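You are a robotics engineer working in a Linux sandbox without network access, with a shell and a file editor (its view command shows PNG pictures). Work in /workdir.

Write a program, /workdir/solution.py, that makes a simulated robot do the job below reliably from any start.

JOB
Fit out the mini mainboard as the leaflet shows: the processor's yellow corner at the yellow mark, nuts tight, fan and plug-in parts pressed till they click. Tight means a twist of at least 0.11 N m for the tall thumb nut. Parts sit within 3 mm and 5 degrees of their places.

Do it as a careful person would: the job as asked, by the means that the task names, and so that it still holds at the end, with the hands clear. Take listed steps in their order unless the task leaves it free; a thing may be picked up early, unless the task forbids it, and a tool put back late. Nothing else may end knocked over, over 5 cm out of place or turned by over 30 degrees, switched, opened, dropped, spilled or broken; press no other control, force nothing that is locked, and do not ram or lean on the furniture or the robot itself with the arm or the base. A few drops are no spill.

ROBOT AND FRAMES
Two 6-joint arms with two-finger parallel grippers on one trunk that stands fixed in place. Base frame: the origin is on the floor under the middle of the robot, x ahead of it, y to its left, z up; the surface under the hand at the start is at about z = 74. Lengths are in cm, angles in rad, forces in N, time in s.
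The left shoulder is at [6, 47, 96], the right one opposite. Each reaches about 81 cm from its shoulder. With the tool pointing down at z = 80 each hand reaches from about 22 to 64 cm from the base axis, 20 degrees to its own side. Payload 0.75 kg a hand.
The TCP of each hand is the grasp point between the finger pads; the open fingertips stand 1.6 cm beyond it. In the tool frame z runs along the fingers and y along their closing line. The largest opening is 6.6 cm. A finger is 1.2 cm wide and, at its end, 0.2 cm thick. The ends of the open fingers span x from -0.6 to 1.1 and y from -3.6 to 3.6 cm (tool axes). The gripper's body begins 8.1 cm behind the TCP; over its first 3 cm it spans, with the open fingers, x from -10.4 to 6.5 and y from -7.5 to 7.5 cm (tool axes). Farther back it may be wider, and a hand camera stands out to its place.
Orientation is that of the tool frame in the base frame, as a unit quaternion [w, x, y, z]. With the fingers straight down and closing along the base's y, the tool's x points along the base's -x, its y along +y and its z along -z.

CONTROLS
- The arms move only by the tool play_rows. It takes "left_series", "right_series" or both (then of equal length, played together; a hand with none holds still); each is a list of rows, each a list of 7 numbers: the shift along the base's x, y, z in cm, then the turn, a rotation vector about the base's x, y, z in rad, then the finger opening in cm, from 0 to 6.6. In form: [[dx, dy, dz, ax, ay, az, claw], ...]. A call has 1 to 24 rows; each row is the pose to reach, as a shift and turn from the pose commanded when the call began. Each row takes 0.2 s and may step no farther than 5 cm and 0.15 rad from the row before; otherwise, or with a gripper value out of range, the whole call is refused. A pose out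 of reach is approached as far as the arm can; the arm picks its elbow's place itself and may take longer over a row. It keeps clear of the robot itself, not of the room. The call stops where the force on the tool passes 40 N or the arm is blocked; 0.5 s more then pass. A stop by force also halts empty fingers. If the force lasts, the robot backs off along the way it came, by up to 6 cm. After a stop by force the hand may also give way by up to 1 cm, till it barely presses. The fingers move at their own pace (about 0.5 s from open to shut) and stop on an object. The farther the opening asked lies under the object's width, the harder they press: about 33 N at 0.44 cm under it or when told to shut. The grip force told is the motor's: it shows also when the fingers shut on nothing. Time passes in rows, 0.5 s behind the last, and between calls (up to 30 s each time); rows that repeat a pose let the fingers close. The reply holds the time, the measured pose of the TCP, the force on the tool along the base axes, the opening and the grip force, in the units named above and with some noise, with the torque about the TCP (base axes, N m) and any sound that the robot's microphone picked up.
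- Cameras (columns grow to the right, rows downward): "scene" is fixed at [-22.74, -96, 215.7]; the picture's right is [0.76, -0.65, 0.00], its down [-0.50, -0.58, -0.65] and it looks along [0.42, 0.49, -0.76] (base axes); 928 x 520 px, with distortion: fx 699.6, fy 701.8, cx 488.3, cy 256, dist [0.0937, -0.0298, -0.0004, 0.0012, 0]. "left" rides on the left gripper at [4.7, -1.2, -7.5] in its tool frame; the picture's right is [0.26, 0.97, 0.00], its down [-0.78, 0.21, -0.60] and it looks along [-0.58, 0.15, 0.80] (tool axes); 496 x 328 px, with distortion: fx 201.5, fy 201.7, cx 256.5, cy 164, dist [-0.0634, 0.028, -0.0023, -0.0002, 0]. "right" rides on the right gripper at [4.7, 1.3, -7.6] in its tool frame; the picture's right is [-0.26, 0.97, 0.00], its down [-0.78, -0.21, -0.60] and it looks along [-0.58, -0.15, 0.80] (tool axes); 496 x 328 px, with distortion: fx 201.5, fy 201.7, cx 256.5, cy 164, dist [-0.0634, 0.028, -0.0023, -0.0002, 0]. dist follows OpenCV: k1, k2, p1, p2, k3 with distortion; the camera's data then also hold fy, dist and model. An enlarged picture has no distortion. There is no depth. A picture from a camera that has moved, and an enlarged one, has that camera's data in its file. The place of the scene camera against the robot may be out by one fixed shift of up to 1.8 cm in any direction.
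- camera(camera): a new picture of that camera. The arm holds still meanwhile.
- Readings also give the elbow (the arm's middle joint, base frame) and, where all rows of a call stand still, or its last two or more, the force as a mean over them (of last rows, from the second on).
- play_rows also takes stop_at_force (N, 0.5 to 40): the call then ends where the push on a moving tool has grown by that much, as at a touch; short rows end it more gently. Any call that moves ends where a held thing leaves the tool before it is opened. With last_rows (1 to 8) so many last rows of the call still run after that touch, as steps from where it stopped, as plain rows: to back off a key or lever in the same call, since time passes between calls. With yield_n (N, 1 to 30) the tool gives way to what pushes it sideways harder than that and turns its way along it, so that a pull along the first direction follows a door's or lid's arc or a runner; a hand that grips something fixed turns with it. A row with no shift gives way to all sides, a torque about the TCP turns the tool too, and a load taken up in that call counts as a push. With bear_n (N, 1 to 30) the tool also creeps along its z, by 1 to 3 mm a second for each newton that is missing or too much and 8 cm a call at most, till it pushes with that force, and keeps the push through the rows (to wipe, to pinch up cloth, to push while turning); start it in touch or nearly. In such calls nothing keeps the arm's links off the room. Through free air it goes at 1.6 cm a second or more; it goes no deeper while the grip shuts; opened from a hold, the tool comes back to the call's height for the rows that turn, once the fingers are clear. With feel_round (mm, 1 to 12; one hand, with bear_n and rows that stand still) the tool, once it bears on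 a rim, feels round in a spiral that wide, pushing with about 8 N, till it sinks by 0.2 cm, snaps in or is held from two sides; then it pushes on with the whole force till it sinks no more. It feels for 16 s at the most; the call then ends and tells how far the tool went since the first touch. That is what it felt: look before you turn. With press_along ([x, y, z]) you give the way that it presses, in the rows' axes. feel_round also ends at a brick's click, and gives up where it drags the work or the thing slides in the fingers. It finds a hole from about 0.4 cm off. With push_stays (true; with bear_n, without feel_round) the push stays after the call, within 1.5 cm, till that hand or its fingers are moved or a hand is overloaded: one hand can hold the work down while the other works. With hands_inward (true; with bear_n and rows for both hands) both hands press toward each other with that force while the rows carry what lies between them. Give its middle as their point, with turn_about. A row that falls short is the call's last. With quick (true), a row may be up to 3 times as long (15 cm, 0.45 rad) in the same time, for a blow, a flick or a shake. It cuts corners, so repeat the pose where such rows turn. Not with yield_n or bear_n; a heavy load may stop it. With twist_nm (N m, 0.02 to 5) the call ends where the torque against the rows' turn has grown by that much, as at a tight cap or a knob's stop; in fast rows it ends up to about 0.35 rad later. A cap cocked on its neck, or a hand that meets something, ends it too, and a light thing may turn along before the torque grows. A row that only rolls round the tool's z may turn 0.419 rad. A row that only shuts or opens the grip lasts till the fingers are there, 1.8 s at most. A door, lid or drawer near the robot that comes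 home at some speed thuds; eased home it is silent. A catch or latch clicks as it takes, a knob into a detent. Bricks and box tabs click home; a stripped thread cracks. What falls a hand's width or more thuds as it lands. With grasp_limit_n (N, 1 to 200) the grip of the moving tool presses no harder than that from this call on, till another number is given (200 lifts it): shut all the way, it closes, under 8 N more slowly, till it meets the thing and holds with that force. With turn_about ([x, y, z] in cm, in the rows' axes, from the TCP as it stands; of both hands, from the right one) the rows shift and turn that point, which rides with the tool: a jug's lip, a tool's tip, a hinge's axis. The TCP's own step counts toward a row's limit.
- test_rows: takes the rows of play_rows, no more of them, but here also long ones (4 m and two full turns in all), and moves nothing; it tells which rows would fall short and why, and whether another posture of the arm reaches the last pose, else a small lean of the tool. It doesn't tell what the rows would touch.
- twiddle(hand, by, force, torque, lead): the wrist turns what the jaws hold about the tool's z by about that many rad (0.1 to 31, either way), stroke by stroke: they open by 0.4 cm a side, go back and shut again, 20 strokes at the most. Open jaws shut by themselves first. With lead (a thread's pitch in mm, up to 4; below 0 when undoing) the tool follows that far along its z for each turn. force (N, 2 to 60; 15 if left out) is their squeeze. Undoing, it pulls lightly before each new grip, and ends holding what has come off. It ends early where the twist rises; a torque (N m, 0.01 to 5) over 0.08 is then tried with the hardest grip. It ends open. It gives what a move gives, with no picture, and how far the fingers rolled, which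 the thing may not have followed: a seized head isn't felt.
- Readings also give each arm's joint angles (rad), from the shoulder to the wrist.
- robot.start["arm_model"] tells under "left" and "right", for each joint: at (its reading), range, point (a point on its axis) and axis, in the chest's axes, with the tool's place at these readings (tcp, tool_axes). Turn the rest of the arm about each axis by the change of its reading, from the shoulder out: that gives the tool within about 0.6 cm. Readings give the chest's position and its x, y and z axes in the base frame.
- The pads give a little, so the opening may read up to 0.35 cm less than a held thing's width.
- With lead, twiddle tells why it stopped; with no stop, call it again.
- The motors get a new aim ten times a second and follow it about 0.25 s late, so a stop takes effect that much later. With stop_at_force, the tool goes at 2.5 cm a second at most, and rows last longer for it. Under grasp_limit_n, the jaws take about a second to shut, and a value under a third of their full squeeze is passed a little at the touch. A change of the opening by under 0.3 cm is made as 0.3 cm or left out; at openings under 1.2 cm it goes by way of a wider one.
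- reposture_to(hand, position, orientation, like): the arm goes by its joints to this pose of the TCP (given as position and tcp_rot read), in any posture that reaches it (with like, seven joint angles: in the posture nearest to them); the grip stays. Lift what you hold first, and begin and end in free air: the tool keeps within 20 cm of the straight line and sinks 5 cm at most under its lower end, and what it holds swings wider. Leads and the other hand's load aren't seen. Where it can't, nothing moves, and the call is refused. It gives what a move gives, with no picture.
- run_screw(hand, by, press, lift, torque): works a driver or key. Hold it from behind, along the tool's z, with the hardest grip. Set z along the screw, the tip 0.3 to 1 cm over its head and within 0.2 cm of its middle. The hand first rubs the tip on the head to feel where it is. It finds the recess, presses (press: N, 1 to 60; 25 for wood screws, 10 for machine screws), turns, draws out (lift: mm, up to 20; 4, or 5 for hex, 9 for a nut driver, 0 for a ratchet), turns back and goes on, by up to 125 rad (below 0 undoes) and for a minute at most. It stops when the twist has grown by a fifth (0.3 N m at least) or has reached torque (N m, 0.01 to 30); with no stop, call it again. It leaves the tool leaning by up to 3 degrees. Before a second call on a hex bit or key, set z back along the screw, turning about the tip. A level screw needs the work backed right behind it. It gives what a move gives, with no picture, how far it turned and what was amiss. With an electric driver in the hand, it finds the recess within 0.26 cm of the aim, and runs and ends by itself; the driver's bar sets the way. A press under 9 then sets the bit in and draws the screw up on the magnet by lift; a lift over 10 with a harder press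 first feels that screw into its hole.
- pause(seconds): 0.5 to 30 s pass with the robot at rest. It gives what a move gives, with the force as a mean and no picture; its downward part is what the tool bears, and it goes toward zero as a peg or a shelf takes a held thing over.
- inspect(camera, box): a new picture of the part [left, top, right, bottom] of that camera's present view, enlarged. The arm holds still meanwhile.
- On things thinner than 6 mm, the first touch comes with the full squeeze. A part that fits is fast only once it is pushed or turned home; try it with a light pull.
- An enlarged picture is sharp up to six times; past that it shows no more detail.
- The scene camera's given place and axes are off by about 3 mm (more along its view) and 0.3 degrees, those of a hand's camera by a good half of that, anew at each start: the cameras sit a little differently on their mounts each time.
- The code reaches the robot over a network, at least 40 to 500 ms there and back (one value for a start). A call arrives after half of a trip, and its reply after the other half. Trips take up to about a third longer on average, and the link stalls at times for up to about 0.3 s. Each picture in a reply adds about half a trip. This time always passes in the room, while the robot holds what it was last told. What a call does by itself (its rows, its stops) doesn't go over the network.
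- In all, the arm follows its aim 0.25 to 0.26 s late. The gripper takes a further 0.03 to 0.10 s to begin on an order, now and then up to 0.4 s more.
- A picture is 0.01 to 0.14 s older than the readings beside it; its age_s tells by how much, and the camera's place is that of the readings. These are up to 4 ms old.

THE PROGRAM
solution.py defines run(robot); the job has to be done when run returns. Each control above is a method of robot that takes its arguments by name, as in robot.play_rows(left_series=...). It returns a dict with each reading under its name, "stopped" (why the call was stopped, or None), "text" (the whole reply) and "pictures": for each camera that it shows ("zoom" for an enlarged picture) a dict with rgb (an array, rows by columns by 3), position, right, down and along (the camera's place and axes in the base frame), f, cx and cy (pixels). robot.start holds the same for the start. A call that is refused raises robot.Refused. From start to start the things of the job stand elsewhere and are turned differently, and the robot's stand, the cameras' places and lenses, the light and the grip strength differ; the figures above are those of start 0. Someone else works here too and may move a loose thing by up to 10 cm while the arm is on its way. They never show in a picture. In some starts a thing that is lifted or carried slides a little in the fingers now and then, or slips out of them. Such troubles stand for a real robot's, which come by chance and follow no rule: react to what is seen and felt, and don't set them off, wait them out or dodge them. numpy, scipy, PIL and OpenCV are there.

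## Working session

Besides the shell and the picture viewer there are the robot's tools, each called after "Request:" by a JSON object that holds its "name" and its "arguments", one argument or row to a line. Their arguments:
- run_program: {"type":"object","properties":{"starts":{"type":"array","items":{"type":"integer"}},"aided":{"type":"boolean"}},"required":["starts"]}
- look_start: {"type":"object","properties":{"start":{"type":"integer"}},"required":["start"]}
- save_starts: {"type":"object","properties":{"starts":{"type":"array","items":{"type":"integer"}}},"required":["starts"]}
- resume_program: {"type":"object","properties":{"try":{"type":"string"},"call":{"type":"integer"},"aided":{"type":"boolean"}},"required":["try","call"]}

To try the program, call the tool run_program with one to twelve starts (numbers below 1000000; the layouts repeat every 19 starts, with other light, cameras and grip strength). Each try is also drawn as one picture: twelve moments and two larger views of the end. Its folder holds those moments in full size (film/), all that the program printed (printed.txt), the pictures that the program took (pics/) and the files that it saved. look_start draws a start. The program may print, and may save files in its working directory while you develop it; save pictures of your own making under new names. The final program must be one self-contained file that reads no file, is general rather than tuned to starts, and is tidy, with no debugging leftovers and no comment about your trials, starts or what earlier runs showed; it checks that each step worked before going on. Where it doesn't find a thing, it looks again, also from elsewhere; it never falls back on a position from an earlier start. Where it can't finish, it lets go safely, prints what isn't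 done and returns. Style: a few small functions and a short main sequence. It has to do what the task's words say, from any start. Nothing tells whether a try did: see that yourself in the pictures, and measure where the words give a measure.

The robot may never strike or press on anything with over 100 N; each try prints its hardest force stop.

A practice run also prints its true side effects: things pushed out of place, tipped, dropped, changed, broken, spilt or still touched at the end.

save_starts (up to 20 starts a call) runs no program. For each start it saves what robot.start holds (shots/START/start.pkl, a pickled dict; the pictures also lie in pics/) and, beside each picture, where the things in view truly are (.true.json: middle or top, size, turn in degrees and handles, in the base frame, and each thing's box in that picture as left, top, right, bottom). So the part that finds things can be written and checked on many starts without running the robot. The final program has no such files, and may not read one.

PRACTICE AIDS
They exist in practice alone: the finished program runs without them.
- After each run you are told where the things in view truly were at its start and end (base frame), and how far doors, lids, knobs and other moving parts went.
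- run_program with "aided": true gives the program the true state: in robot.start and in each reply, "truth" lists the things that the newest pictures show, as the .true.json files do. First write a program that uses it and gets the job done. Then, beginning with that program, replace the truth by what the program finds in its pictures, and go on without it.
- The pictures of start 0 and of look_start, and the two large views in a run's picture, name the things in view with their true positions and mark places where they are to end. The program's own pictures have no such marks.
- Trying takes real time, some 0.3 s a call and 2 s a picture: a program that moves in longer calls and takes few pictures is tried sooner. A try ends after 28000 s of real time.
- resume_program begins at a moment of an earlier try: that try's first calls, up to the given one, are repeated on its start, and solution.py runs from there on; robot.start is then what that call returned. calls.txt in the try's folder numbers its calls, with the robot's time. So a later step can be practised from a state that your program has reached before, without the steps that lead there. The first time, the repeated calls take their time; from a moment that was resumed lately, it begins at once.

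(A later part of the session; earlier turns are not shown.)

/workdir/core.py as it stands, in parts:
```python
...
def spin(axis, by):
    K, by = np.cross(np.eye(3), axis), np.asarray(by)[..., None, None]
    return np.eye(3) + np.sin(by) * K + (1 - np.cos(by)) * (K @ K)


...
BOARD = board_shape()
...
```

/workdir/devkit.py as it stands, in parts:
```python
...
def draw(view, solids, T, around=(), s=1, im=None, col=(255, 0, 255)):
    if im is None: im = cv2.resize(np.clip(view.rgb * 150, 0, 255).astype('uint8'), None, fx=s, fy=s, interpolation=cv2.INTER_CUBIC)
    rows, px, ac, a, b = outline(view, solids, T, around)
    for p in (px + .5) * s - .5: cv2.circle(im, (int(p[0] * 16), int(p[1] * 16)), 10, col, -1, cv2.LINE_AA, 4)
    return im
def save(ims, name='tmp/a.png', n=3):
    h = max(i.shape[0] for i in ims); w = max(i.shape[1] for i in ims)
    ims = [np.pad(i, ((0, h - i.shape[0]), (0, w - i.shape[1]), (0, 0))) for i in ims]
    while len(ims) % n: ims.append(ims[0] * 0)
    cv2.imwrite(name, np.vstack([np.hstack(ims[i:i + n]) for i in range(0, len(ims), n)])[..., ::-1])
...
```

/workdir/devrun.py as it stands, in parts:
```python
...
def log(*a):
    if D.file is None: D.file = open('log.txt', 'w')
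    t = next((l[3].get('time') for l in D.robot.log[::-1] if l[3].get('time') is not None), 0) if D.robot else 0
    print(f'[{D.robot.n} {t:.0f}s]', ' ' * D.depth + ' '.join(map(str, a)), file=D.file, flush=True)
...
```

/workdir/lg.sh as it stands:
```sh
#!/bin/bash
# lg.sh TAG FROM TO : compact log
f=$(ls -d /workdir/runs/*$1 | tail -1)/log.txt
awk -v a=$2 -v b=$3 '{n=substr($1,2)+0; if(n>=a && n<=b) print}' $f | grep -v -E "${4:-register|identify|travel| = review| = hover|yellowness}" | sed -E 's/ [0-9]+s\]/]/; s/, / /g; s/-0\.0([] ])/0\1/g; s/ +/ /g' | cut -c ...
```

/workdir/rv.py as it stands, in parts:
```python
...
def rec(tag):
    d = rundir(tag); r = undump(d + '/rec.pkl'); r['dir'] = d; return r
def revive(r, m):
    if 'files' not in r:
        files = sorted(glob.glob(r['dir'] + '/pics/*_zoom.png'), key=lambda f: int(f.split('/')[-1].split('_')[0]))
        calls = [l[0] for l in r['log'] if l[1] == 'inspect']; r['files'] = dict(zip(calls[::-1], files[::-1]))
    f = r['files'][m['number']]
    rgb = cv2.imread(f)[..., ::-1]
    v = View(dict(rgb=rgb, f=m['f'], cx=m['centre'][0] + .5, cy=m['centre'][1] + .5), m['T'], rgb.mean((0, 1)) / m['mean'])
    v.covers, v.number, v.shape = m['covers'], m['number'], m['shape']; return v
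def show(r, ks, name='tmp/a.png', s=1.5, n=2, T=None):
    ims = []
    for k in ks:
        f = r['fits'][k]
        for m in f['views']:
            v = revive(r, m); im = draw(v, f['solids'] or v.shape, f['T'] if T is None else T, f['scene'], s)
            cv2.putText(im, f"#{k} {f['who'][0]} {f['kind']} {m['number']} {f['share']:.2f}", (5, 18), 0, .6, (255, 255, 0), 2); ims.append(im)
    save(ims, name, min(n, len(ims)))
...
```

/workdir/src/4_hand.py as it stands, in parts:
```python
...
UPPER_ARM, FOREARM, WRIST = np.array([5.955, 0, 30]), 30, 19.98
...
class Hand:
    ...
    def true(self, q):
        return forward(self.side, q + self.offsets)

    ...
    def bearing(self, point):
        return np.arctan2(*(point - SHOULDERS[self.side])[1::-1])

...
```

View /workdir/tmp/a.png

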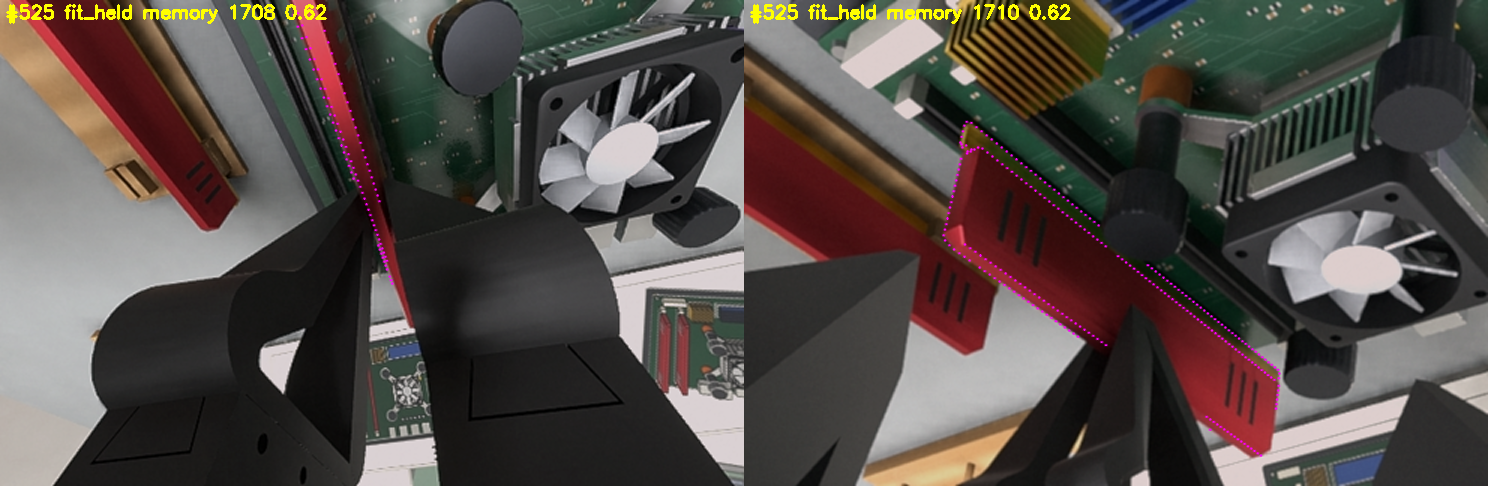

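```bash
cd /workdir && cat > t51.py <<'EOF'
exec(open('rv.py').read())
r=rec('049_start61'); w=r['world']; H={h.side:h for h in w.hands}
P=r['plays']; F=[f for f in r['fits'] if f['who'][0]=='fit_held']
logs=open(r['dir']+'/log.txt').read().split('\n'); ends={int(l[1:].split()[0]) for l in logs if ' peck ' in l}
for i,p in enumerate(P):
    if p['n'] in ends and (p['n']<1800):
        h=H[p['side']]; A,B,W=h.true(p['q0']),h.true(p['q']),h.true(p['path'][-1]); S=h.true(p['path'][0]-(p['path'][1]-p['path'][0]))
        out=spin(Z,h.bearing(A[:3,3]-WRIST*A[:3,2]))@X; R=np.array([out,np.cross(Z,out),Z])
        print(p['n'],p['held'][:4],'hover err',(R@(A-S)[:3,3]).round(2),'end err',(R@(B-W)[:3,3]).round(2),'dq0',((p['q0']-(2*p['path'][0]-p['path'][1]))*1e3).round(0),'moved',((p['q']-p['q0'])*1e3).round(0),'planned',((p['path'][-1]-p['q0'])*1e3).round(0),'trim',(p['trim']*1e3).round(0))
EOF
python3 t51.py
```

```text
141 proc hover err [-0.02 -0.   -0.06] end err [ 0.03 -0.    0.16] dq0 [ 0.  1.  0.  0. -0.  0.] moved [  0.  17. -14.  -1.  -4.   1.] planned [  0.  18. -11.   0.  -8.   0.] trim [0. 0. 0. 0. 0. 0.]
364 heat hover err [ 0.09 -0.    0.04] end err [-0.02 -0.02  0.15] dq0 [ 0. -0. -1.  0. -3.  0.] moved [ -1.  16. -10.   2.  -1.   1.] planned [ 0. 18. -8.  0. -6.  0.] trim [0. 0. 0. 0. 0. 0.]
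431 driv hover err [-0.12 -0.   -0.16] end err [-0.06 -0.04  0.2 ] dq0 [ 0. -2.  8.  0. -4.  0.] moved [  0.  17. -22.  -3.   3.   1.] planned [  0.  22. -25.   0.   0.   0.] trim [0. 0. 0. 0. 0. 0.]
488 radi hover err [0.18 0.03 0.14] end err [-0.08  0.01  0.19] dq0 [  0.   5. -14.   0.   6.   0.] moved [-0. 14. -9. -2.  5.  2.] planned [ 0. 16. -5.  0. -8.  0.] trim [ 0. -2. -1.  1.  1. -0.]
498 radi hover err [ 0.04 -0.    0.07] end err [-0.01 -0.05  0.23] dq0 [ 0. -1. -0.  0. -1.  0.] moved [ -1.  29. -43.  -5.  26.   6.] planned [  0.  23. -20.   0.  -1.   0.] trim [ 0. -2. -6.  0.  6.  1.]
511 radi hover err [ 0.04 -0.01  0.15] end err [-0.11 -0.03  0.25] dq0 [ 0. -4.  4.  0. -3.  0.] moved [ -1.  18. -16.   0.   5.  -1.] planned [  0.  26. -24.   0.   2.   0.] trim [ 1. -0. -2.  2.  1. -2.]
520 radi hover err [ 0.01  0.01 -0.08] end err [-0.01  0.03  0.22] dq0 [ 0.  3. -4.  0.  2.  0.] moved [ -0.  16. -17.   2.   1.   1.] planned [  0.  19. -16.   0.  -4.   0.] trim [ 1. -0. -2.  2.  1. -2.]
522 radi hover err [-0.01 -0.02 -0.04] end err [-0.02 -0.04  0.22] dq0 [ 0. -2.  6.  0. -6.  0.] moved [ -0.  21. -28.  -3.  11.  -6.] planned [  0.  24. -26.   0.   4.   0.] trim [ 1. -0. -2.  2.  1. -2.]
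527 radi hover err [ 0.16 -0.01  0.24] end err [-0.11  0.02  0.2 ] dq0 [ 0. -1. -3.  0. -3.  0.] moved [ -0.  19. -16.   0.  10.  -2.] planned [  0.  24. -17.   0.   1.   0.] trim [ 1. -0. -2.  2.  1. -2.]
566 spac hover err [ 0.02 -0.    0.11] end err [-0.08 -0.04 -0.03] dq0 [ 0. -0. -4.  0.  5.  0.] moved [ -0.  23.  -5.  -1. -16.  -0.] planned [  0.  23.  -6.   0. -18.   0.] trim [0. 0. 0. 0. 0. 0.]
599 spac hover err [-0.01  0.    0.04] end err [-0.05  0.01 -0.05] dq0 [ 0.  0. -2.  0.  2.  0.] moved [  0.  31. -28.   0.   1.   0.] planned [  0.  27. -20.   0.  -8.   0.] trim [0. 0. 0. 0. 0. 0.]
643 spac hover err [ 0.13 -0.    0.02] end err [-0.09 -0.02 -0.05] dq0 [ 0.  1. -3.  0. -3.  0.] moved [  0.  22.  -2.  -1. -14.  -2.] planned [  0.  22.  -5.   0. -13.   0.] trim [ 0. -2.  5.  0. -4.  0.]
682 spac hover err [ 0.03 -0.02  0.04] end err [-0.   -0.    0.47] dq0 [ 0. -1.  2.  0. -3.  0.] moved [ -1.  16. -11.  -0.  -2.  -0.] planned [  0.  25. -12.   0.  -9.   0.] trim [0. 0. 0. 0. 0. 0.]
685 spac hover err [ 0.22 -0.05  0.07] end err [-0.11 -0.06 -0.16] dq0 [ 0.  0. -2.  0. -8.  0.] moved [-2. 25. -5.  3. -3. -4.] planned [ 0. 24. -8.  0. -4.  0.] trim [0. 0. 0. 0. 0. 0.]
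724 cool hover err [0.02 0.   0.02] end err [-0.13 -0.03  0.02] dq0 [ 0.  0. -1.  0.  1.  0.] moved [ -1.  20.  -5.   1. -11.   0.] planned [  0.  22.  -8.   0. -14.   0.] trim [-1. -3.  2.  2.  1. -1.]
785 nut hover err [0.1  0.01 0.12] end err [ 0.11 -0.07  0.34] dq0 [ 0.  0. -3.  0. -2.  0.] moved [  1.  21. -22.  -4.   9.   6.] planned [  0.  22. -11.   0.  -6.   0.] trim [ 0.  0. -3. -1.  3. -0.]
787 nut hover err [ 0.08 -0.02 -0.04] end err [ 0.09 -0.14  0.1 ] dq0 [ 0.  4. -7.  0.  4.  0.] moved [ -0.  18.  -8. -14. -15.  12.] planned [  0.  18.  -6.   0. -12.   0.] trim [ 0.  0. -3. -1.  3. -0.]
794 nut hover err [0.13 0.04 0.23] end err [ 0.04 -0.09  0.32] dq0 [ 0. -2.  0.  0. -6.  0.] moved [  0.  19. -13. -11.   1.   7.] planned [  0.  25. -14.   0.  -2.   0.] trim [ 2. -3. -0.  0.  1.  1.]
803 nut hover err [0.05 0.01 0.1 ] end err [0.15 0.1  0.45] dq0 [ 0. -1. -0.  0. -2.  0.] moved [ -0.  18. -19.  14.  -3. -15.] planned [  0.  23. -13.   0.  -6.   0.] trim [ -1.  -0.  -6.   9.   6. -12.]
812 nut hover err [ 0.03 -0.   -0.08] end err [ 0.18 -0.07  0.38] dq0 [ 0.  3. -3.  0.  0.  0.] moved [ -2.  19. -24.  11.   2. -12.] planned [  0.  19. -11.   0.  -8.   0.] trim [ -1.  -0.  -6.   9.   6. -12.]
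819 nut hover err [-0.16  0.03 -0.08] end err [ 0.08 -0.05  0.47] dq0 [ 0. -5. 13.  0. -7.  0.] moved [ -0.  20. -28.  -1.   3.   1.] planned [  0.  27. -26.   0.  -1.   0.] trim [-1. -3. -0.  3.  2. -3.]
835 nut hover err [0.13 0.04 0.24] end err [ 0.14 -0.01  0.42] dq0 [ 0. -3.  1.  0. -7.  0.] moved [ -0.  20. -17.   2.  -1.  -1.] planned [  0.  25. -15.   0.  -1.   0.] trim [-0. -3. -2.  2.  2. -0.]
838 nut hover err [0.12 0.04 0.26] end err [-0.01 -0.02  0.08] dq0 [ 0. -4.  2.  0. -8.  0.] moved [  0.  25. -19.   1.   6.   3.] planned [  0.  26. -16.   0.   0.   0.] trim [-0. -3. -2.  2.  2. -0.]
1111 nut hover err [0.05 0.01 0.02] end err [ 0.08 -0.18  0.31] dq0 [ 0.  1. -1.  0. -1.  0.] moved [ -2.  18. -13.   4.  -1.  -4.] planned [ 0. 21. -9.  0. -8.  0.] trim [0. 0. 0. 0. 0. 0.]
1113 nut hover err [ 0.09 -0.01  0.13] end err [0.09 0.02 0.43] dq0 [ 0. -0. -3.  0.  1.  0.] moved [ -1.  14.  -5.   3. -13.  -3.] planned [  0.  22.  -7.   0. -10.   0.] trim [0. 0. 0. 0. 0. 0.]
1123 nut hover err [0.02 0.01 0.04] end err [ 0.15 -0.06  0.42] dq0 [ 0. -1.  0.  0. -1.  0.] moved [ -0.  16. -10.  -9. -10.   8.] planned [  0.  22. -10.   0.  -8.   0.] trim [0. 0. 0. 0. 0. 0.]
1133 nut hover err [0.05 0.05 0.05] end err [ 0.19 -0.05  0.44] dq0 [ 0. -1.  1.  0. -4.  0.] moved [  1.  17. -12. -16.  -6.  14.] planned [  0.  23. -11.   0.  -5.   0.] trim [0. 0. 0. 0. 0. 0.]
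1135 nut hover err [-0.03  0.07 -0.13] end err [ 0.31 -0.05  0.47] dq0 [ 0.  1.  4.  0. -6.  0.] moved [ -0.  19. -23.  -2.  -1.  -2.] planned [  0.  21. -14.   0.  -3.   0.] trim [0. 0. 0. 0. 0. 0.]
1138 nut hover err [0.15 0.07 0.13] end err [ 0.07 -0.05 -0.  ] dq0 [ 0. -1. -2.  0. -6.  0.] moved [ -1.  24. -11.  -1.  -3.   6.] planned [ 0. 22. -8.  0. -3.  0.] trim [0. 0. 0. 0. 0. 0.]
1149 nut hover err [0.03 0.03 0.04] end err [ 0.   -0.04 -0.01] dq0 [ 0. -1.  0.  0. -2.  0.] moved [ -0.  24. -14.   3.  -2.  -2.] planned [  0.  22. -10.   0.  -7.   0.] trim [0. 0. 0. 0. 0. 0.]
1341 nut hover err [ 0.03 -0.03  0.05] end err [-0.04  0.01 -0.05] dq0 [ 0. -1.  0.  0. -3.  0.] moved [ -1.  23. -10.  12.  -5. -11.] planned [  0.  23. -11.   0.  -6.   0.] trim [0. 0. 0. 0. 0. 0.]
1483 nut hover err [-0.19  0.02 -0.21] end err [-0.02 -0.05 -0.05] dq0 [ 0.  0.  6.  0. -1.  0.] moved [ -1.  23. -15.  -4.  -6.   5.] planned [  0.  22. -16.   0.  -5.   0.] trim [0. 0. 0. 0. 0. 0.]
1608 fan hover err [ 0.03 -0.   -0.22] end err [ 0.21 -0.02  0.32] dq0 [ 0.  8. -8.  0.  4.  0.] moved [ -2.   6.  -6.   5. -12.  -3.] planned [  0.   8.   1.   0. -14.   0.] trim [0. 0. 0. 0. 0. 0.]
1613 fan hover err [ 0.16 -0.   -0.08] end err [-0.02 -0.09  0.17] dq0 [  0.   7. -12.   0.   5.   0.] moved [-3.  8.  1.  4. -7.  0.] planned [  0.   9.   5.   0. -14.   0.] trim [0. 0. 0. 0. 0. 0.]
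1656 fan hover err [0.06 0.   0.09] end err [-0.1  -0.01  0.2 ] dq0 [ 0. -1. -1.  0. -1.  0.] moved [ 1. 13. -4. -2. -3.  1.] planned [ 0. 17. -5.  0. -9.  0.] trim [0. 0. 0. 0. 0. 0.]
1712 memo hover err [ 0.01 -0.   -0.02] end err [0.   0.08 0.32] dq0 [ 0.  2. -4.  0.  3.  0.] moved [  0.  17. -11.   4.  -8.  -1.] planned [  0.  22.  -9.   0. -14.   0.] trim [0. 0. 0. 0. 0. 0.]
1715 memo hover err [ 0.04  0.   -0.02] end err [0.04 0.05 0.35] dq0 [ 0. -1.  3.  0. -5.  0.] moved [ -1.  22. -22.   5.   3.   2.] planned [  0.  25. -16.   0.  -6.   0.] trim [0. 0. 0. 0. 0. 0.]
1717 memo hover err [-0.03 -0.    0.02] end err [0.03 0.04 0.34] dq0 [ 0.  0. -1.  0.  3.  0.] moved [ -1.  14.  -4.   5. -19.  -2.] planned [  0.  24. -12.   0. -14.   0.] trim [0. 0. 0. 0. 0. 0.]
1728 memo hover err [0.06 0.   0.04] end err [0.11 0.07 0.29] dq0 [ 0. -2.  2.  0. -5.  0.] moved [ -0.  28. -30.   5.   8.   2.] planned [  0.  26. -15.   0.  -6.   0.] trim [ 0. -1. -6.  3.  4.  0.]
1731 memo hover err [ 0.13 -0.    0.22] end err [0.07 0.08 0.36] dq0 [ 0. -1. -6.  0.  4.  0.] moved [ -1.  18.  -7.   6. -12.  -1.] planned [  0.  25.  -6.   0. -15.   0.] trim [ 0. -1. -6.  3.  4.  0.]
1734 memo hover err [ 0.06 -0.    0.07] end err [0.2  0.03 0.35] dq0 [ 0.  2. -6.  0.  5.  0.] moved [ -0.  26. -26.   3.  -0.   1.] planned [  0.  22.  -7.   0. -16.   0.] trim [ 0. -1. -6.  3.  4.  0.]
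1745 memo hover err [ 0.22 -0.    0.23] end err [0.29 0.26 0.32] dq0 [  0.   5. -18.   0.  11.   0.] moved [  3.  20.  -8.   5. -18.  -1.] planned [  0.  19.   5.   0. -22.   0.] trim [ 0. -1. -6.  3.  4.  0.]
1755 memo hover err [ 0.08 -0.    0.09] end err [0.09 0.11 0.33] dq0 [  0.   5. -14.   0.  12.   0.] moved [ -0.  14.  -2.   7. -20.  -1.] planned [  0.  19.   1.   0. -24.   0.] trim [ 0. -1. -6.  3.  4.  0.]
1758 memo hover err [-0.1  -0.   -0.18] end err [0.13 0.16 0.29] dq0 [ 0.  7. -7.  0. 10.  0.] moved [  2.  16. -13.   3. -16.   1.] planned [  0.  18.  -6.   0. -21.   0.] trim [ 0. -1. -6.  3.  4.  0.]
1768 memo hover err [-0.15 -0.   -0.26] end err [0.01 0.03 0.29] dq0 [0. 4. 1. 0. 2. 0.] moved [  1.  17. -18.  -3.  -6.   0.] planned [  0.  20. -14.   0. -14.   0.] trim [-1.  0. -4. -0.  3. -0.]
1771 memo hover err [ 0.04 -0.    0.03] end err [0.05 0.08 0.37] dq0 [ 0.  1. -3.  0.  1.  0.] moved [ -0.  20. -18.   5.  -2.   0.] planned [  0.  23. -10.   0. -13.   0.] trim [-1.  0. -4. -0.  3. -0.]
1774 memo hover err [-0.09 -0.   -0.13] end err [ 0.07 -0.07  0.42] dq0 [0. 2. 1. 0. 1. 0.] moved [ -2.  17. -17.   4.  -7.   0.] planned [  0.  23. -14.   0. -13.   0.] trim [-1.  0. -4. -0.  3. -0.]
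1782 memo hover err [-0.12  0.   -0.14] end err [0.06 0.09 0.34] dq0 [ 0. -1.  6.  0. -3.  0.] moved [  2.  21. -24.  -2.  -2.   1.] planned [  0.  25. -19.   0.  -8.   0.] trim [-1.  0. -4. -0.  3. -0.]
1785 memo hover err [-0.03 -0.    0.04] end err [0.1  0.03 0.31] dq0 [ 0. -1.  0.  0.  2.  0.] moved [ -0.  28. -30.   3.   5.   2.] planned [  0.  25. -13.   0. -13.   0.] trim [-1.  0. -4. -0.  3. -0.]
1790 memo hover err [-0.03 -0.   -0.08] end err [0.1  0.03 0.28] dq0 [ 0.  2. -2.  0.  2.  0.] moved [  1.  22. -21.  -0.  -4.   1.] planned [  0.  22. -11.   0. -13.   0.] trim [-1.  0. -4. -0.  3. -0.]
```

```bash
cd /workdir && ./lg.sh 049_start61 461 540 | grep -v -E "grip|let_go|settle|push|misplace" | cut -c1-125; ./lg.sh 049_start57 317 476 | grep -v -E "grip|let_go|settle|push|misplace" | cut -c1-125
```

```text
[461] fit#140 inspect drive [459 461] share 0.84 moved [0.0 -0.01 0.02] [0.3 0.3 0.0]
[461] = inspect 0.022
[461] ====== fit_part radio cpu 94
[461] fetch radio
[461] hover radio
[464] review right radio
[465] fit#142 review nut [465] share 0.00 moved [-0.05 0.1 -0.12] [-0.1 -2.5 0.2]
[465] fit#143 review radio [465] share 0.94 moved [-0.13 0.08 -0.12] [0.0 0.1 0.3]
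[470] fit#145 fetch radio [466 470] share 0.66 moved [0.03 -0.03 -0.04] [0.2 0.1 -0.1]
[473] = fetch right
[473] put right -> (True <41.82 10.00 75.50 y-92 t0>)
[473] insert right radio <41.82 10.00 75.50 y-92 t0>
[482] fit#151 fit_held radio [480 482] share 0.55 moved [0 -0.11 0.13] [-0.4 -0.8 0.1]
[488] peck right <41.60 10.01 75.47 y-92 t0> -> [-0.005 -0.041 0.178]
[488] sunk_in right <-7.20 1.20 1.50 y0 t0>
[494] fit#156 fit_held radio [492 494] share 0.48 moved [0 -0.05 0.1] [-0.4 2.3 -0.2]
[494] = sunk_in False
[498] peck right <41.56 9.93 75.48 y-91 t0> -> [0.052 -0.006 0.208]
[511] peck right <41.55 9.99 75.48 y-91 t0> -> [-0.005 -0.069 0.232]
[516] fit#161 fit_held radio [514 516] share 0.54 moved [-0.01 0.0 0.0] [-0.3 0.7 0.1]
[520] peck right <41.54 9.90 75.50 y-91 t0> -> [0.013 0.051 0.205]
[522] peck right <41.48 9.96 75.50 y-91 t0> -> [0.05 -0.006 0.197]
[527] peck right <41.47 9.98 75.50 y-91 t0> -> [-0.045 -0.046 0.185]
[527] sunk_in right <-7.20 1.20 1.50 y0 t0>
[528] ** right joints allow a turn about the tool's z of: [3.84 -2.094] | heard: snap
[533] fit#166 fit_held radio [531 533] share 0.39 moved [0.01 0.0 -0.01] [-0.2 -0.5 -0.1]
[533] = sunk_in True
[536] inspect right radio 0.085 0.240
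[540] fit#171 inspect radio [538 540] share 0.80 moved [0.03 0.02 0.13] [-0.1 0 -0.3]
[540] = inspect 0.213
[540] = insert 0.213
[540] ====== fit_part spacer cpu 100
[540] fetch spacer
[540] hover spacer
[317] fit#131 inspect drive [315 317] share 0.83 moved [0.01 0.01 0.01] [0.3 -0.3 -0.2]
[317] = inspect 0.009
[317] ====== fit_part radio cpu 79
[317] fetch radio
[317] hover radio
[320] review right radio
[321] fit#133 review radio [321] share 0.98 moved [-0.08 0 0.11] [0 0.0 -0.3]
[326] fit#135 fetch radio [322 326] share 0.64 moved [0.0 0 -0.07] [0.1 0.1 0.0]
[329] = fetch right
[329] put right -> (False <34.61 -34.75 74.00 y30 t0>)
[329] lay_down right <34.61 -34.75 74.00 y30 t0>
[331] fit#136 fit_held radio [331] share 0.78 moved [-0.07 -0.06 0.05] [-0.1 0.1 -0.4]
[338] fetch radio
[338] hover radio
[340] review right radio
[341] fit#138 review radio [341] share 0.94 moved [0.04 0.06 0.1] [0.0 0.0 -0.4]
[346] fit#140 fetch radio [342 346] share 0.66 moved [0.02 0.01 -0.03] [-0.1 0.0 0.2]
[349] = fetch right
[349] put right -> (True <45.89 5.00 75.50 y-87 t0>)
[349] insert right radio <45.89 5.00 75.50 y-87 t0>
[358] fit#146 fit_held radio [356 358] share 0.60 moved [-0.05 0.08 -0.08] [0.1 -0.7 0.2]
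[360] peck right <45.76 4.82 75.28 y-87 t0> -> [0.128 0.081 0.212]
[365] peck right <45.70 4.79 75.28 y-87 t0> -> [0.112 0.117 0.21]
[372] peck right <45.69 4.78 75.28 y-87 t0> -> [0.113 0.108 0.213]
[377] fit#151 fit_held radio [375 377] share 0.67 moved [0.02 0.0 0.25] [0.1 0 -0.2]
[381] peck right <45.72 4.83 75.51 y-87 t0> -> [-0.001 0.048 0.236]
[383] peck right <45.68 4.82 75.51 y-87 t0> -> [0.045 0.039 0.241]
[385] peck right <45.70 4.77 75.51 y-87 t0> -> [0.029 0.068 0.234]
[390] fit#156 fit_held radio [388 390] share 0.56 moved [0 -0.01 0] [0.0 -1.2 -0.3]
[396] peck right <45.63 4.71 75.46 y-87 t0> -> [0.024 0.06 0.277]
[400] peck right <45.55 4.72 75.46 y-87 t0> -> [0.082 0.041 0.275]
[404] peck right <45.57 4.73 75.46 y-87 t0> -> [0.068 0.049 0.297]
[409] fit#161 fit_held radio [407 409] share 0.58 moved [0.0 0.01 -0.01] [0.1 0.5 -0.1]
[411] peck right <45.50 4.62 75.48 y-87 t0> -> [0.109 0.147 0.305]
[416] peck right <45.49 4.75 75.48 y-87 t0> -> [0.087 0.018 0.256]
[422] peck right <45.63 4.64 75.48 y-87 t0> -> [-0.056 0.134 0.262]
[427] fit#166 fit_held radio [425 427] share 0.51 moved [0 0 -0.02] [0.1 0.9 0.1]
[431] peck right <45.33 4.62 75.45 y-86 t0> -> [0.115 0.054 0.321]
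[434] peck right <45.30 4.55 75.45 y-86 t0> -> [0.141 0.142 0.27]
[437] peck right <45.21 4.57 75.45 y-86 t0> -> [0.146 0.108 0.314]
[437] !! insert Setback the radio didn't go in
[437] withdraw 
[444] put right -> (True <45.37 4.59 75.50 y-86 t0>)
[444] insert right radio <45.37 4.59 75.50 y-86 t0>
[452] fit#172 fit_held radio [450 452] share 0.62 moved [0.01 -0.03 -0.04] [0.1 -0.2 0]
[457] peck right <45.24 4.61 75.48 y-86 t0> -> [0.054 0.052 0.202]
[461] peck right <45.21 4.60 75.48 y-86 t0> -> [-0.035 0.009 0.207]
[463] peck right <45.24 4.55 75.48 y-86 t0> -> [-0.048 0.036 0.187]
[463] sunk_in right <-7.20 1.20 1.50 y0 t0>
[464] ** right joints allow a turn about the tool's z of: [0.698 -5.236] | heard: snap
[469] fit#177 fit_held radio [467 469] share 0.62 moved [0.01 -0.02 0.13] [-0.1 3.2 0]
[469] = sunk_in True
[472] inspect right radio 0.085 0.240
[476] fit#182 inspect radio [474 476] share 0.78 moved [-0.01 0 0.01] [0 -0.3 -0.2]
[476] = inspect 0.095
[476] = insert 0.095
[476] ====== fit_part spacer cpu 89
[476] fetch spacer
[476] hover spacer
```

```bash
cd /workdir && cat > t52.py <<'EOF'
exec(open('rv.py').read())
ims=[]
for tag,ks in (('049_start61',[151,171]),('049_start57',[146,182])):
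    r=rec(tag)
    for k in ks:
        f=r['fits'][k]
        for m in f['views']:
            v=revive(r,m); im=draw(v,f['solids'],f['T'],f['scene'],1.2); im=draw(v,BOARD,[T for s,T in f['scene'] if s is not None and len(s)==len(BOARD)][0],[(f['solids'],f['T'])],1.2,im,(0,255,255)); ims.append(im)
save(ims,'tmp/a.png',3)
EOF
python3 t52.py
```

```text
(no output)
```

View /workdir/tmp/a.png

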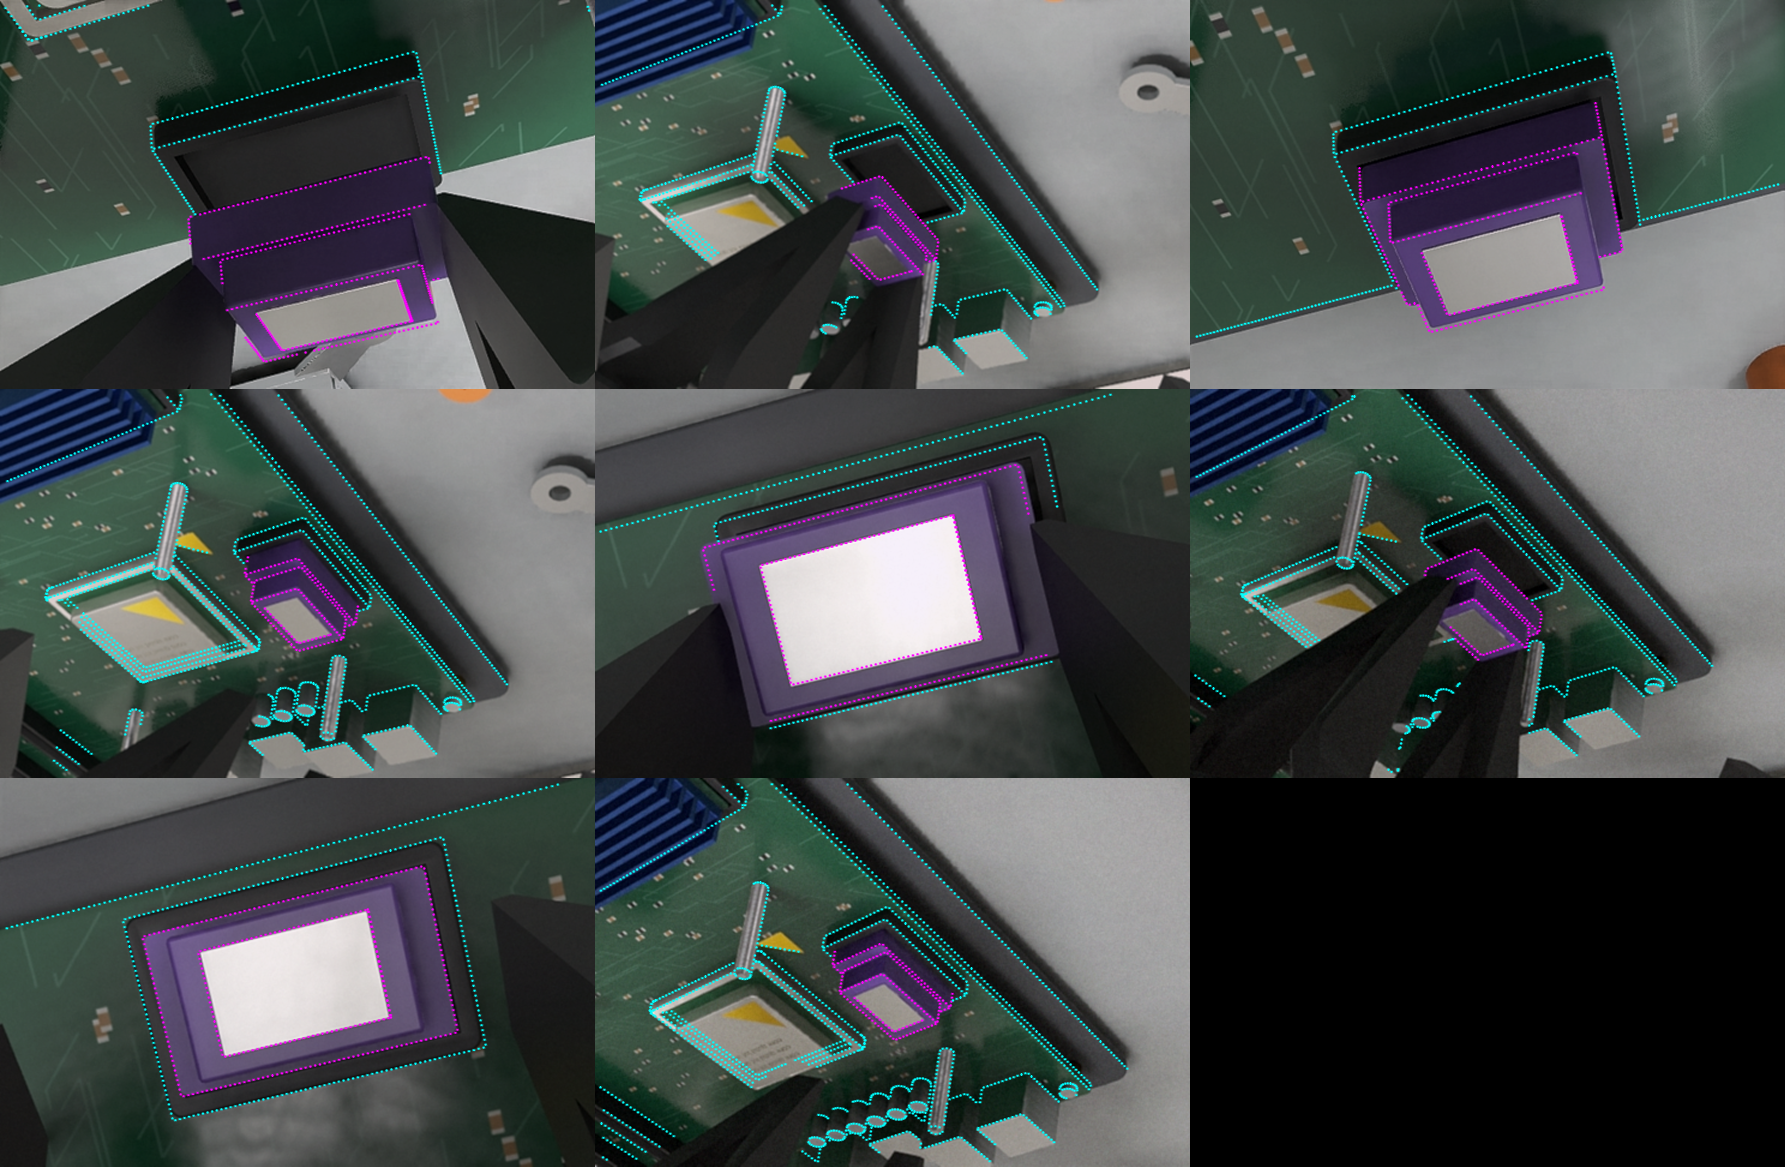

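```bash
cd /workdir && cat > t53.py <<'EOF'
exec(open('rv.py').read())
for tag in '049_start57','049_start61':
    r=rec(tag); last=None; sizes={}
    for n,name,kw,rep in r['log']:
        for t in rep.get('truth',[]):
            sizes[t['name']]=t['size']
            if 'board' in t['name'] and (t['centre'],t['yaw'])!=last: last=(t['centre'],t['yaw']); print(n,last[0][:2],last[1],end='; ')
    print()
print(sizes)
r=rec('049_start57')
for n,name,kw,rep in r['log']:
    if n in (359,360,365,372,381,383,385,396,400,404,411,416,422,431,457,461,463,464,476): print(n,rep.get('right_force'),rep.get('right_torque'),[(t['centre'],t['tilt'],t['foot_top_z']) for t in rep.get('truth',[]) if 'radio' in t['name']])
EOF
python3 t53.py; ./lg.sh 049_start57 349 364 xxx; grep -n "def shape_fit" -A28 dv.py
```

```text
1 [45.4, -2.4] -87.0; 372 [45.3, -2.4] -87.0; 381 [45.2, -2.4] -87.0; 396 [45.2, -2.5] -87.0; 416 [45.2, -2.5] -86.0; 431 [45.1, -2.6] -86.0; 437 [45.0, -2.6] -86.0; 457 [45.0, -2.7] -85.0; 461 [44.9, -2.7] -85.0; 892 [45.0, -2.7] -85.0; 947 [45.0, -2.8] -85.0; 983 [45.1, -2.8] -85.0; 987 [45.1, -2.7] -85.0; 999 [45.2, -2.7] -85.0; 1058 [45.1, -2.8] -85.0; 1059 [45.1, -3.8] -90.0; 1062 [45.1, -3.7] -90.0; 1063 [45.1, -3.7] -89.0; 1064 [44.8, -5.6] -100.0; 1067 [45.2, -5.3] -97.0; 1068 [45.2, -5.2] -97.0; 1069 [45.2, -6.7] -102.0; 1072 [45.5, -6.5] -100.0; 1074 [45.0, -7.6] -104.0; 1075 [45.4, -9.5] -107.0; 1077 [45.5, -9.3] -106.0; 1079 [44.9, -10.3] -109.0; 1081 [45.1, -10.1] -107.0; 1083 [44.6, -11.1] -110.0; 1085 [45.4, -10.6] -106.0; 
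1 [40.8, 2.9] -92.0; 431 [40.8, 2.8] -92.0; 484 [40.7, 2.8] -91.0; 496 [40.7, 2.7] -91.0; 498 [40.7, 2.8] -91.0; 524 [40.6, 2.8] -91.0; 898 [40.7, 2.8] -91.0; 1226 [40.7, 2.9] -91.0; 1243 [40.7, 2.8] -91.0; 1260 [40.7, 2.9] -91.0; 1261 [40.7, 2.9] -90.0; 1264 [40.7, 2.9] -91.0; 1272 [40.7, 2.8] -91.0; 1506 [40.7, 2.9] -91.0; 1512 [40.7, 2.8] -91.0; 2016 [40.6, 2.8] -91.0; 2042 [40.7, 2.8] -91.0; 2209 [40.6, 2.8] -91.0; 2230 [40.7, 2.8] -91.0; 2336 [40.6, 2.8] -91.0; 
{'green mainboard': [18.6, 18.6, 4.0], 'processor': [3.8, 3.8, 0.6], 'low cooler': [8.9, 8.8, 3.0], 'orange spacer': [1.2, 1.2, 1.2], 'tall thumb nut': [2.0, 2.0, 3.3], 'red memory module': [0.7, 13.3, 3.3], 'small fan': [5.0, 5.0, 1.2], 'blue drive': [8.0, 2.2, 1.2], 'gold heat sink': [2.6, 2.6, 1.7], 'purple radio module': [1.6, 2.8, 1.3]}
359 [6.4, 6.2, -2.7] [-0.03, 0.05, 0.01] []
360 [-6.2, -5.4, 2.9] [0.0, -0.03, 0.0] []
365 [-6.2, -7.5, 3.6] [0.0, -0.01, 0.02] []
372 [-6.1, -8.2, 4.3] [-0.01, 0.0, 0.0] []
381 [-7.6, -8.9, 4.2] [0.03, -0.01, 0.04] []
383 [-1.8, -3.0, 2.6] [-0.1, 0.05, 0.04] []
385 [-6.2, -7.1, 2.4] [0.03, 0.03, 0.04] []
396 [-7.2, -6.9, 3.5] [0.0, -0.04, 0.03] []
400 [-4.9, -6.5, 2.7] [-0.04, 0.05, 0.07] []
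404 [-7.3, -8.5, 2.7] [0.0, 0.04, 0.05] []
411 [-3.0, -2.9, 1.3] [-0.03, -0.02, -0.01] []
416 [-7.7, -9.2, 4.1] [-0.01, 0.0, -0.07] []
422 [-5.3, -5.2, 3.6] [-0.01, 0.05, 0.04] []
431 [-3.0, -2.5, 2.0] [-0.02, 0.01, -0.01] []
457 [-7.4, -8.1, 5.3] [-0.01, -0.02, 0.06] []
461 [-3.7, -4.1, 2.8] [-0.08, 0.03, 0.01] []
463 [-6.8, -8.0, 2.9] [-0.02, 0.0, 0.02] []
464 [-0.8, 0.3, 13.0] [0.09, -0.03, -0.01] []
476 None None []
[349] = fetch right
[349] put right -> (True <45.89 5.00 75.50 y-87 t0>)
[349] insert right radio <45.89 5.00 75.50 y-87 t0>
[351] travel right <45.94 3.93 83.80 y92 t24> -> None
[352] travel left <29.27 18.63 94.69 y133 t34> -> None
[353] fit#141 register board [353] share 0.97 moved [-0.07 -0.13 -0.02] [0.2 -0.1 -0.2]
[355] fit#142 register board [355] share 0.80 moved [-0.09 -0.04 -0.18] [0 -0.3 0.1]
[356] fit#143 register board [355 356] share 0.78 moved [0.0 0.0 0.0] [0 0 0.0]
[357] fit#144 register board [357] share 0.61 moved [0.22 -0.02 -0.01] [0.3 -0.2 0.2]
[358] fit#145 register board [357 358] share 0.61 moved [0.0 0.0 -0.01] [0.0 0.0 0.0]
[358] fit#146 fit_held radio [356 358] share 0.60 moved [-0.05 0.08 -0.08] [0.1 -0.7 0.2]
[359] settle right <45.77 3.59 78.07 y92 t24> 0.150 -> [0.017 -0.039 -0.113]
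[360] peck right <45.76 4.82 75.28 y-87 t0> -> [0.128 0.081 0.212]
[361] settle right <45.72 3.56 78.07 y92 t24> 0.150 -> [0.128 0.124 -0.113]
20:def shape_fit(make,P,views,Ts,spread,free,around=lambda T:(),its=6,reach=6,sig=.1,group=None):
21-    "joint fit of shape parameters and per-view poses"
22-    P=dict(P); P0=dict(P)
23-    for it in range(its):
24-        nf=len(free); N=nf+6*len(views); G=group or list(range(len(views)))
25-        if group is None: S=make(P); D=[make({**P,k:P[k]+1e-3}) for k in free]
26-        blocks=[]
27-        for i,(v,T) in enumerate(zip(views,Ts)):
28-            if group: S=make(P,i); D=[make({**P,k:P[k]+1e-3},i) for k in free]
29-            rows,px,ac,a,b=outline(v,S,T,around(T)); i=G[i]
30-            if len(rows)<10: continue
31-            sc,sl=edge_scores(v,px,ac,a,b,reach); place,worth=peaks(sc,sl,reach)
32-            J=np.zeros((len(rows),N)); J[:,nf+6*i:nf+6*i+6]=motion(v,T,rows[:,:3],ac)*spread
33-            k,e0,e1=rows[:,6:9].astype(int).T; off=np.cumsum([0]+[len(s.corners) for s in S])[k]
34-            for j,d in enumerate(D):
35-                C=np.vstack([s.corners for s in d]); p=C[off+e0]+rows[:,9:]*(C[off+e1]-C[off+e0])
36-                J[:,j]=((v.project(apply(T,p))-px)*ac).sum(1)*1e3*sig
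37-            blocks.append((J,place,worth))
38-        J,place,worth=map(np.vstack,zip(*blocks)); move=np.zeros(N); st=np.r_[[(P[k]-P0[k])/sig for k in free],np.zeros(N-nf)]
39-        for tol in np.array([4,3,2,1.5,1])*(1 if it<its-2 else .5):
40-            miss=place-(J@move)[:,None]; w=worth/(1+(miss/tol)**2)**2; best=np.arange(len(J)),w.argmax(1); w,miss=w[best],miss[best]
41-            H=J.T@(J*w[:,None])+np.eye(N); move+=np.linalg.solve(H,J.T@(w*miss)-move-st)
42-        for j,k in enumerate(free): P[k]+=move[j]*sig
43-        Ts=[nudged(T,move[nf+6*i:nf+6*i+6]*spread) for i,T in zip(G,Ts)]
44-    sd=np.sqrt(np.diag(np.linalg.inv(H)))[:nf]*sig
45-    print('inl',np.mean(abs(miss)<1).round(2),' '.join(f'{k}={P[k]:.3f}'+('?' if s>.02 else '') for k,s in zip(free,sd)))
46-    return P,Ts
47-def colours_of(views,S,Ts,around=lambda T:()):
48-    acc={}
```

```bash
cd /workdir && ./lg.sh 049_start57 661 1060 | grep -v -E "let_go|settle|push|misplace|grip r|grip l|fit#.*(memory|rack)|= in|withdraw|fetch nut$|hover nut" | sed -E 's/stroke ([0-9]+) \[\(([0-9.]+) ([-0-9.]+) ([0-9.]+)\).*\(([0-9.]+) ([-0-9.]+) ([0-9.]+)\) \(([0-9.]+) ([-0-9.]+) ([0-9.]+)\) \(([0-9.]+) ([-0-9.]+) ([0-9.]+)\) \(([0-9.]+) ([-0-9.]+) ([0-9.]+)\)\]/stroke \1 w\5 tq\6 z\7/' | cut -c1-140
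```

```text
[661] fit#264 inspect cooler [659 661] share 0.58 moved [0.03 -0.1 0.01] [0.1 0.0 0.0]
[661] ====== fit_part nut cpu 109
[664] review right nut
[665] fit#267 review nut [665] share 0.62 moved [-0.03 -0.22 -0.91] [1.0 -16.8 -0.1]
[669] review right nut
[670] fit#272 review nut [670] share 0.67 moved [0.04 0.15 0.07] [-2.4 0.5 0.6]
[672] !! review Setback the nut isn't where it was seen
[679] survey 
[733] stock memory<39.58 -24.61 74.55 y87 t0> memory<39.71 -20.43 74.59 y87 t0> peg rack<55.93 -24.61 74.02 y-180 t0> memory rack<39.95 -22.
[735] review right nut
[736] fit#287 review nut [736] share 0.75 moved [-0.21 0.01 -0.28] [-0.1 1.7 0.1]
[741] fit#289 fetch nut [737 741] share 0.40 moved [-0.12 0.03 0.26] [-1.5 0.3 1.7]
[741] !! fetch Setback the nut has moved
[750] review right nut
[751] fit#292 review nut [751] share 0.72 moved [0.07 -0.01 -0.14] [-1.4 0.2 0.8]
[756] fit#294 fetch nut [752 756] share 0.54 moved [-0.06 -0.01 0.09] [-0.2 -0.5 2.2]
[767] = fetch right
[767] put right -> (False <40.10 -28.82 74.99 y-60 t90>)
[767] lay_down right <40.10 -28.82 74.99 y-60 t90>
[769] fit#295 fit_held nut [769] share 0.52 moved [0.01 0.1 0.19] [0.6 1.6 0.1]
[776] review right nut
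[777] fit#299 review nut [777] share 0.77 moved [-0.33 0.42 -0.29] [0.7 -10.5 -0.2]
[782] fit#301 fetch nut [778 782] share 0.35 moved [0.03 -0.04 0.16] [-0.2 -4.3 -1.5]
[782] !! fetch Setback the nut has moved
[792] review right nut
[793] fit#305 review nut [793] share 0.97 moved [0.13 -0.58 -0.03] [0.4 -2.1 1.9]
[796] review right nut
[797] fit#310 review nut [797] share 0.71 moved [-0.09 0.47 -0.07] [-0.1 1.8 0.3]
[802] fit#312 fetch nut [798 802] share 0.70 moved [0.09 -0.23 0.23] [0.3 -2.8 -2.8]
[811] = fetch right
[811] put right -> (True <49.21 -3.87 77.37 y20 t0>)
[811] insert right nut <49.21 -3.87 77.37 y20 t0>
[820] fit#318 fit_held nut [818 820] share 0.87 moved [0 -0.01 0.23] [-0.1 0 0.0]
[823] peck right <49.41 -3.81 76.64 y20 t0> -> [0.221 0.065 1.193]
[827] peck right <49.36 -3.85 76.64 y20 t0> -> [0.153 0.141 1.266]
[829] peck right <49.32 -3.86 76.64 y20 t0> -> [0.053 0.16 1.29]
[834] fit#323 fit_held nut [832 834] share 0.85 moved [0.0 0 0.08] [-0.1 -0.2 0.0]
[836] peck right <49.42 -3.81 76.71 y20 t0> -> [0.189 0.034 1.196]
[838] peck right <49.43 -3.86 76.71 y20 t0> -> [0.079 0.117 1.302]
[846] peck right <49.31 -3.98 76.71 y20 t0> -> [0.249 0.222 1.252]
[851] fit#328 fit_held nut [849 851] share 0.85 moved [0.0 0 0.04] [0 -0.7 0]
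[853] peck right <49.43 -3.85 76.73 y20 t0> -> [0.188 0.055 1.227]
[857] peck right <49.43 -3.86 76.73 y20 t0> -> [0.126 0.017 1.045]
[857] sunk_in right <1.55 4.95 2.72 y105 t0>
[858] = sunk_in True
[861] inspect right nut 0.400 0.870
[865] fit#333 inspect nut [863 865] share 0.70 moved [-0.01 0.02 0.05] [-0.6 1.0 0]
[865] tighten nut
[868] inspect right nut 0.200 1
[872] fit#338 inspect nut [870 872] share 0.56 moved [0.05 -0.04 0.19] [-1.8 1.2 0.0]
[884] stroke 18 [(3.14 -0.01 81.49) (3.14 0.05 82.15) (3.14 -0.03 80.9) (3.14 0.04 82.59) (3.14 0.01 81.35) (1.86 -0.05 81.07) (1.86 0.07 81
[895] stroke 18 [(3.04 0.01 81.55) (3.04 0.05 82.33) (3.04 -0.03 80.99) (3.04 0.05 82.87) (3.04 -0.03 81.74) (3.04 0.04 82.35) (3.04 -0.05 8
[899] stroke 18 [(1.86 -0.01 81.25) (1.86 0.06 81.47) (3.07 0.0 81.37) (3.07 -0.03 81.22)] end miss [0.11 -0.03 -0.01]
[903] stroke 18 [(1.82 -0.05 81.22) (1.82 0.06 81.43) (3.07 0.04 81.32) (3.07 -0.03 81.18)] end miss [0.07 -0.08 -0.03]
[907] stroke 18 [(1.86 -0.05 81.23) (1.86 0.07 81.45) (3.04 0.01 81.35) (3.04 0.0 81.17)] end miss [0.01 0.02 -0.01]
[911] stroke 18 [(1.86 -0.06 81.16) (1.86 0.07 81.37) (3.07 0.05 81.17) (3.07 -0.04 81.08)] end miss [0.09 -0.04 -0.07]
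[915] stroke 18 [(1.82 0.0 81.07) (1.82 0.04 81.31) (3.14 -0.01 81.3) (3.14 -0.08 81.09)] end miss [0.08 -0.05 -0.04]
[916] inspect right nut 0.200 1
[920] fit#343 inspect nut [918 920] share 0.52 moved [-0.01 -0.03 0.05] [-0.1 1.0 0]
[932] stroke 18 w1.86 tq0.03 z80.92 end miss [0.04 0.14 0.18]
[945] stroke 18 [(3.14 0.06 81.66) (3.14 -0.01 81.88) (3.14 -0.02 80.92) (3.14 0.02 82.05) (3.14 -0.02 80.98) (3.14 0.03 82.02) (3.14 -0.04 
[950] stroke 18 w1.86 tq-0.06 z80.56 end miss [-0.04 0.16 0.12]
[957] stroke 18 w1.86 tq-0.07 z81.12 end miss [-0.13 0.03 0.
[961] stroke 18 [(1.86 0.0 81.06) (1.86 0.07 81.27) (3.04 -0.02 81.2) (3.04 -0.01 81.0)] end miss [-0.03 -0.02 -0.05]
[965] stroke 18 [(1.86 0.01 81.05) (1.82 0.04 81.26) (3.14 0.05 80.96) (3.14 -0.03 80.9)] end miss [-0.09 0 -0.12]
[969] stroke 18 [(1.86 -0.07 80.94) (1.86 0.04 81.16) (3.04 0.04 81.14) (3.04 -0.05 80.97)] end miss [-0.13 0.09 -0.03]
[970] inspect right nut 0.200 1
[974] fit#348 inspect nut [972 974] share 0.47 moved [-0.02 -0.02 -0.11] [0 0.9 0]
[986] stroke 18 [(3.04 0.01 80.48) (3.04 0.04 82.26) (3.04 -0.03 81.82) (3.04 0.0 81.56) (3.04 -0.05 80.55) (3.04 0.04 81.81) (3.04 -0.02 80
[990] stroke 18 [(1.82 -0.06 80.98) (1.82 0.07 81.24) (3.14 0.04 81.23) (3.14 -0.05 80.95)] end miss [0.11 -0.04 -0.01]
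[994] stroke 18 [(1.86 -0.07 80.97) (1.86 0.17 81.21) (3.04 -0.01 81.23) (3.04 -0.03 80.96)] end miss [0.09 0.01 0.03]
[998] stroke 18 [(1.86 -0.01 80.96) (1.86 0.22 81.22) (3.04 0.03 81.17) (3.04 -0.05 80.96)] end miss [0.14 0.03 0.06]
[1002] stroke 18 [(1.82 -0.01 80.95) (1.86 0.16 81.18) (3.07 0.01 80.79) (3.07 -0.03 80.88)] end miss [0.07 -0.03 -0.02]
[1006] stroke 18 [(1.86 -0.04 80.88) (1.82 0.23 81.15) (3.04 0.06 81.17) (3.04 -0.02 80.94)] end miss [0.09 -0.02 0.04]
[1010] stroke 18 [(1.86 -0.06 80.95) (1.82 0.19 81.2) (3.14 0.04 80.65) (3.14 -0.03 80.97)] end miss [0.11 0.02 0.07]
[1011] inspect right nut 0.200 1
[1015] fit#353 inspect nut [1013 1015] share 0.39 moved [-0.02 -0.03 -0.16] [0 0.7 0]
[1015] !! inspect Setback the nut doesn't sit on its seat
[1026] review right nut
[1027] fit#355 review nut [1027] share 0.63 moved [-0.09 -0.09 0.23] [0.9 1.0 0.0]
[1030] review right nut
[1031] fit#358 review nut [1031] share 0.91 moved [0.07 -0.04 -0.43] [-5.4 -2.4 -0.6]
[1033] review right nut
[1034] fit#361 review nut [1034] share 0.91 moved [0.09 0.0 -0.12] [0.1 1.1 0.1]
[1047] fit#363 fetch nut [1035 1047] share 0.65 moved [-0.06 0.02 0.12] [-0.3 1.2 -0.7]
[1058] = fetch right
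[1058] put right -> (True <49.92 -3.86 77.37 y-55 t0>)
[1058] insert right nut <49.92 -3.86 77.37 y-55 t0>
[1059] ** right joints allow a turn about the tool's z of: [2.793 -3.142] | stops so far: 1 | stopped in row 7 (right hand): the arm was blo
```

```bash
cd /workdir && cat > t54.py <<'EOF'
exec(open('rv.py').read())
r=rec('049_start57'); show(r,[289,301,312,318,333,353],s=.9,n=4)
EOF
python3 t54.py
```

```text
(no output)
```

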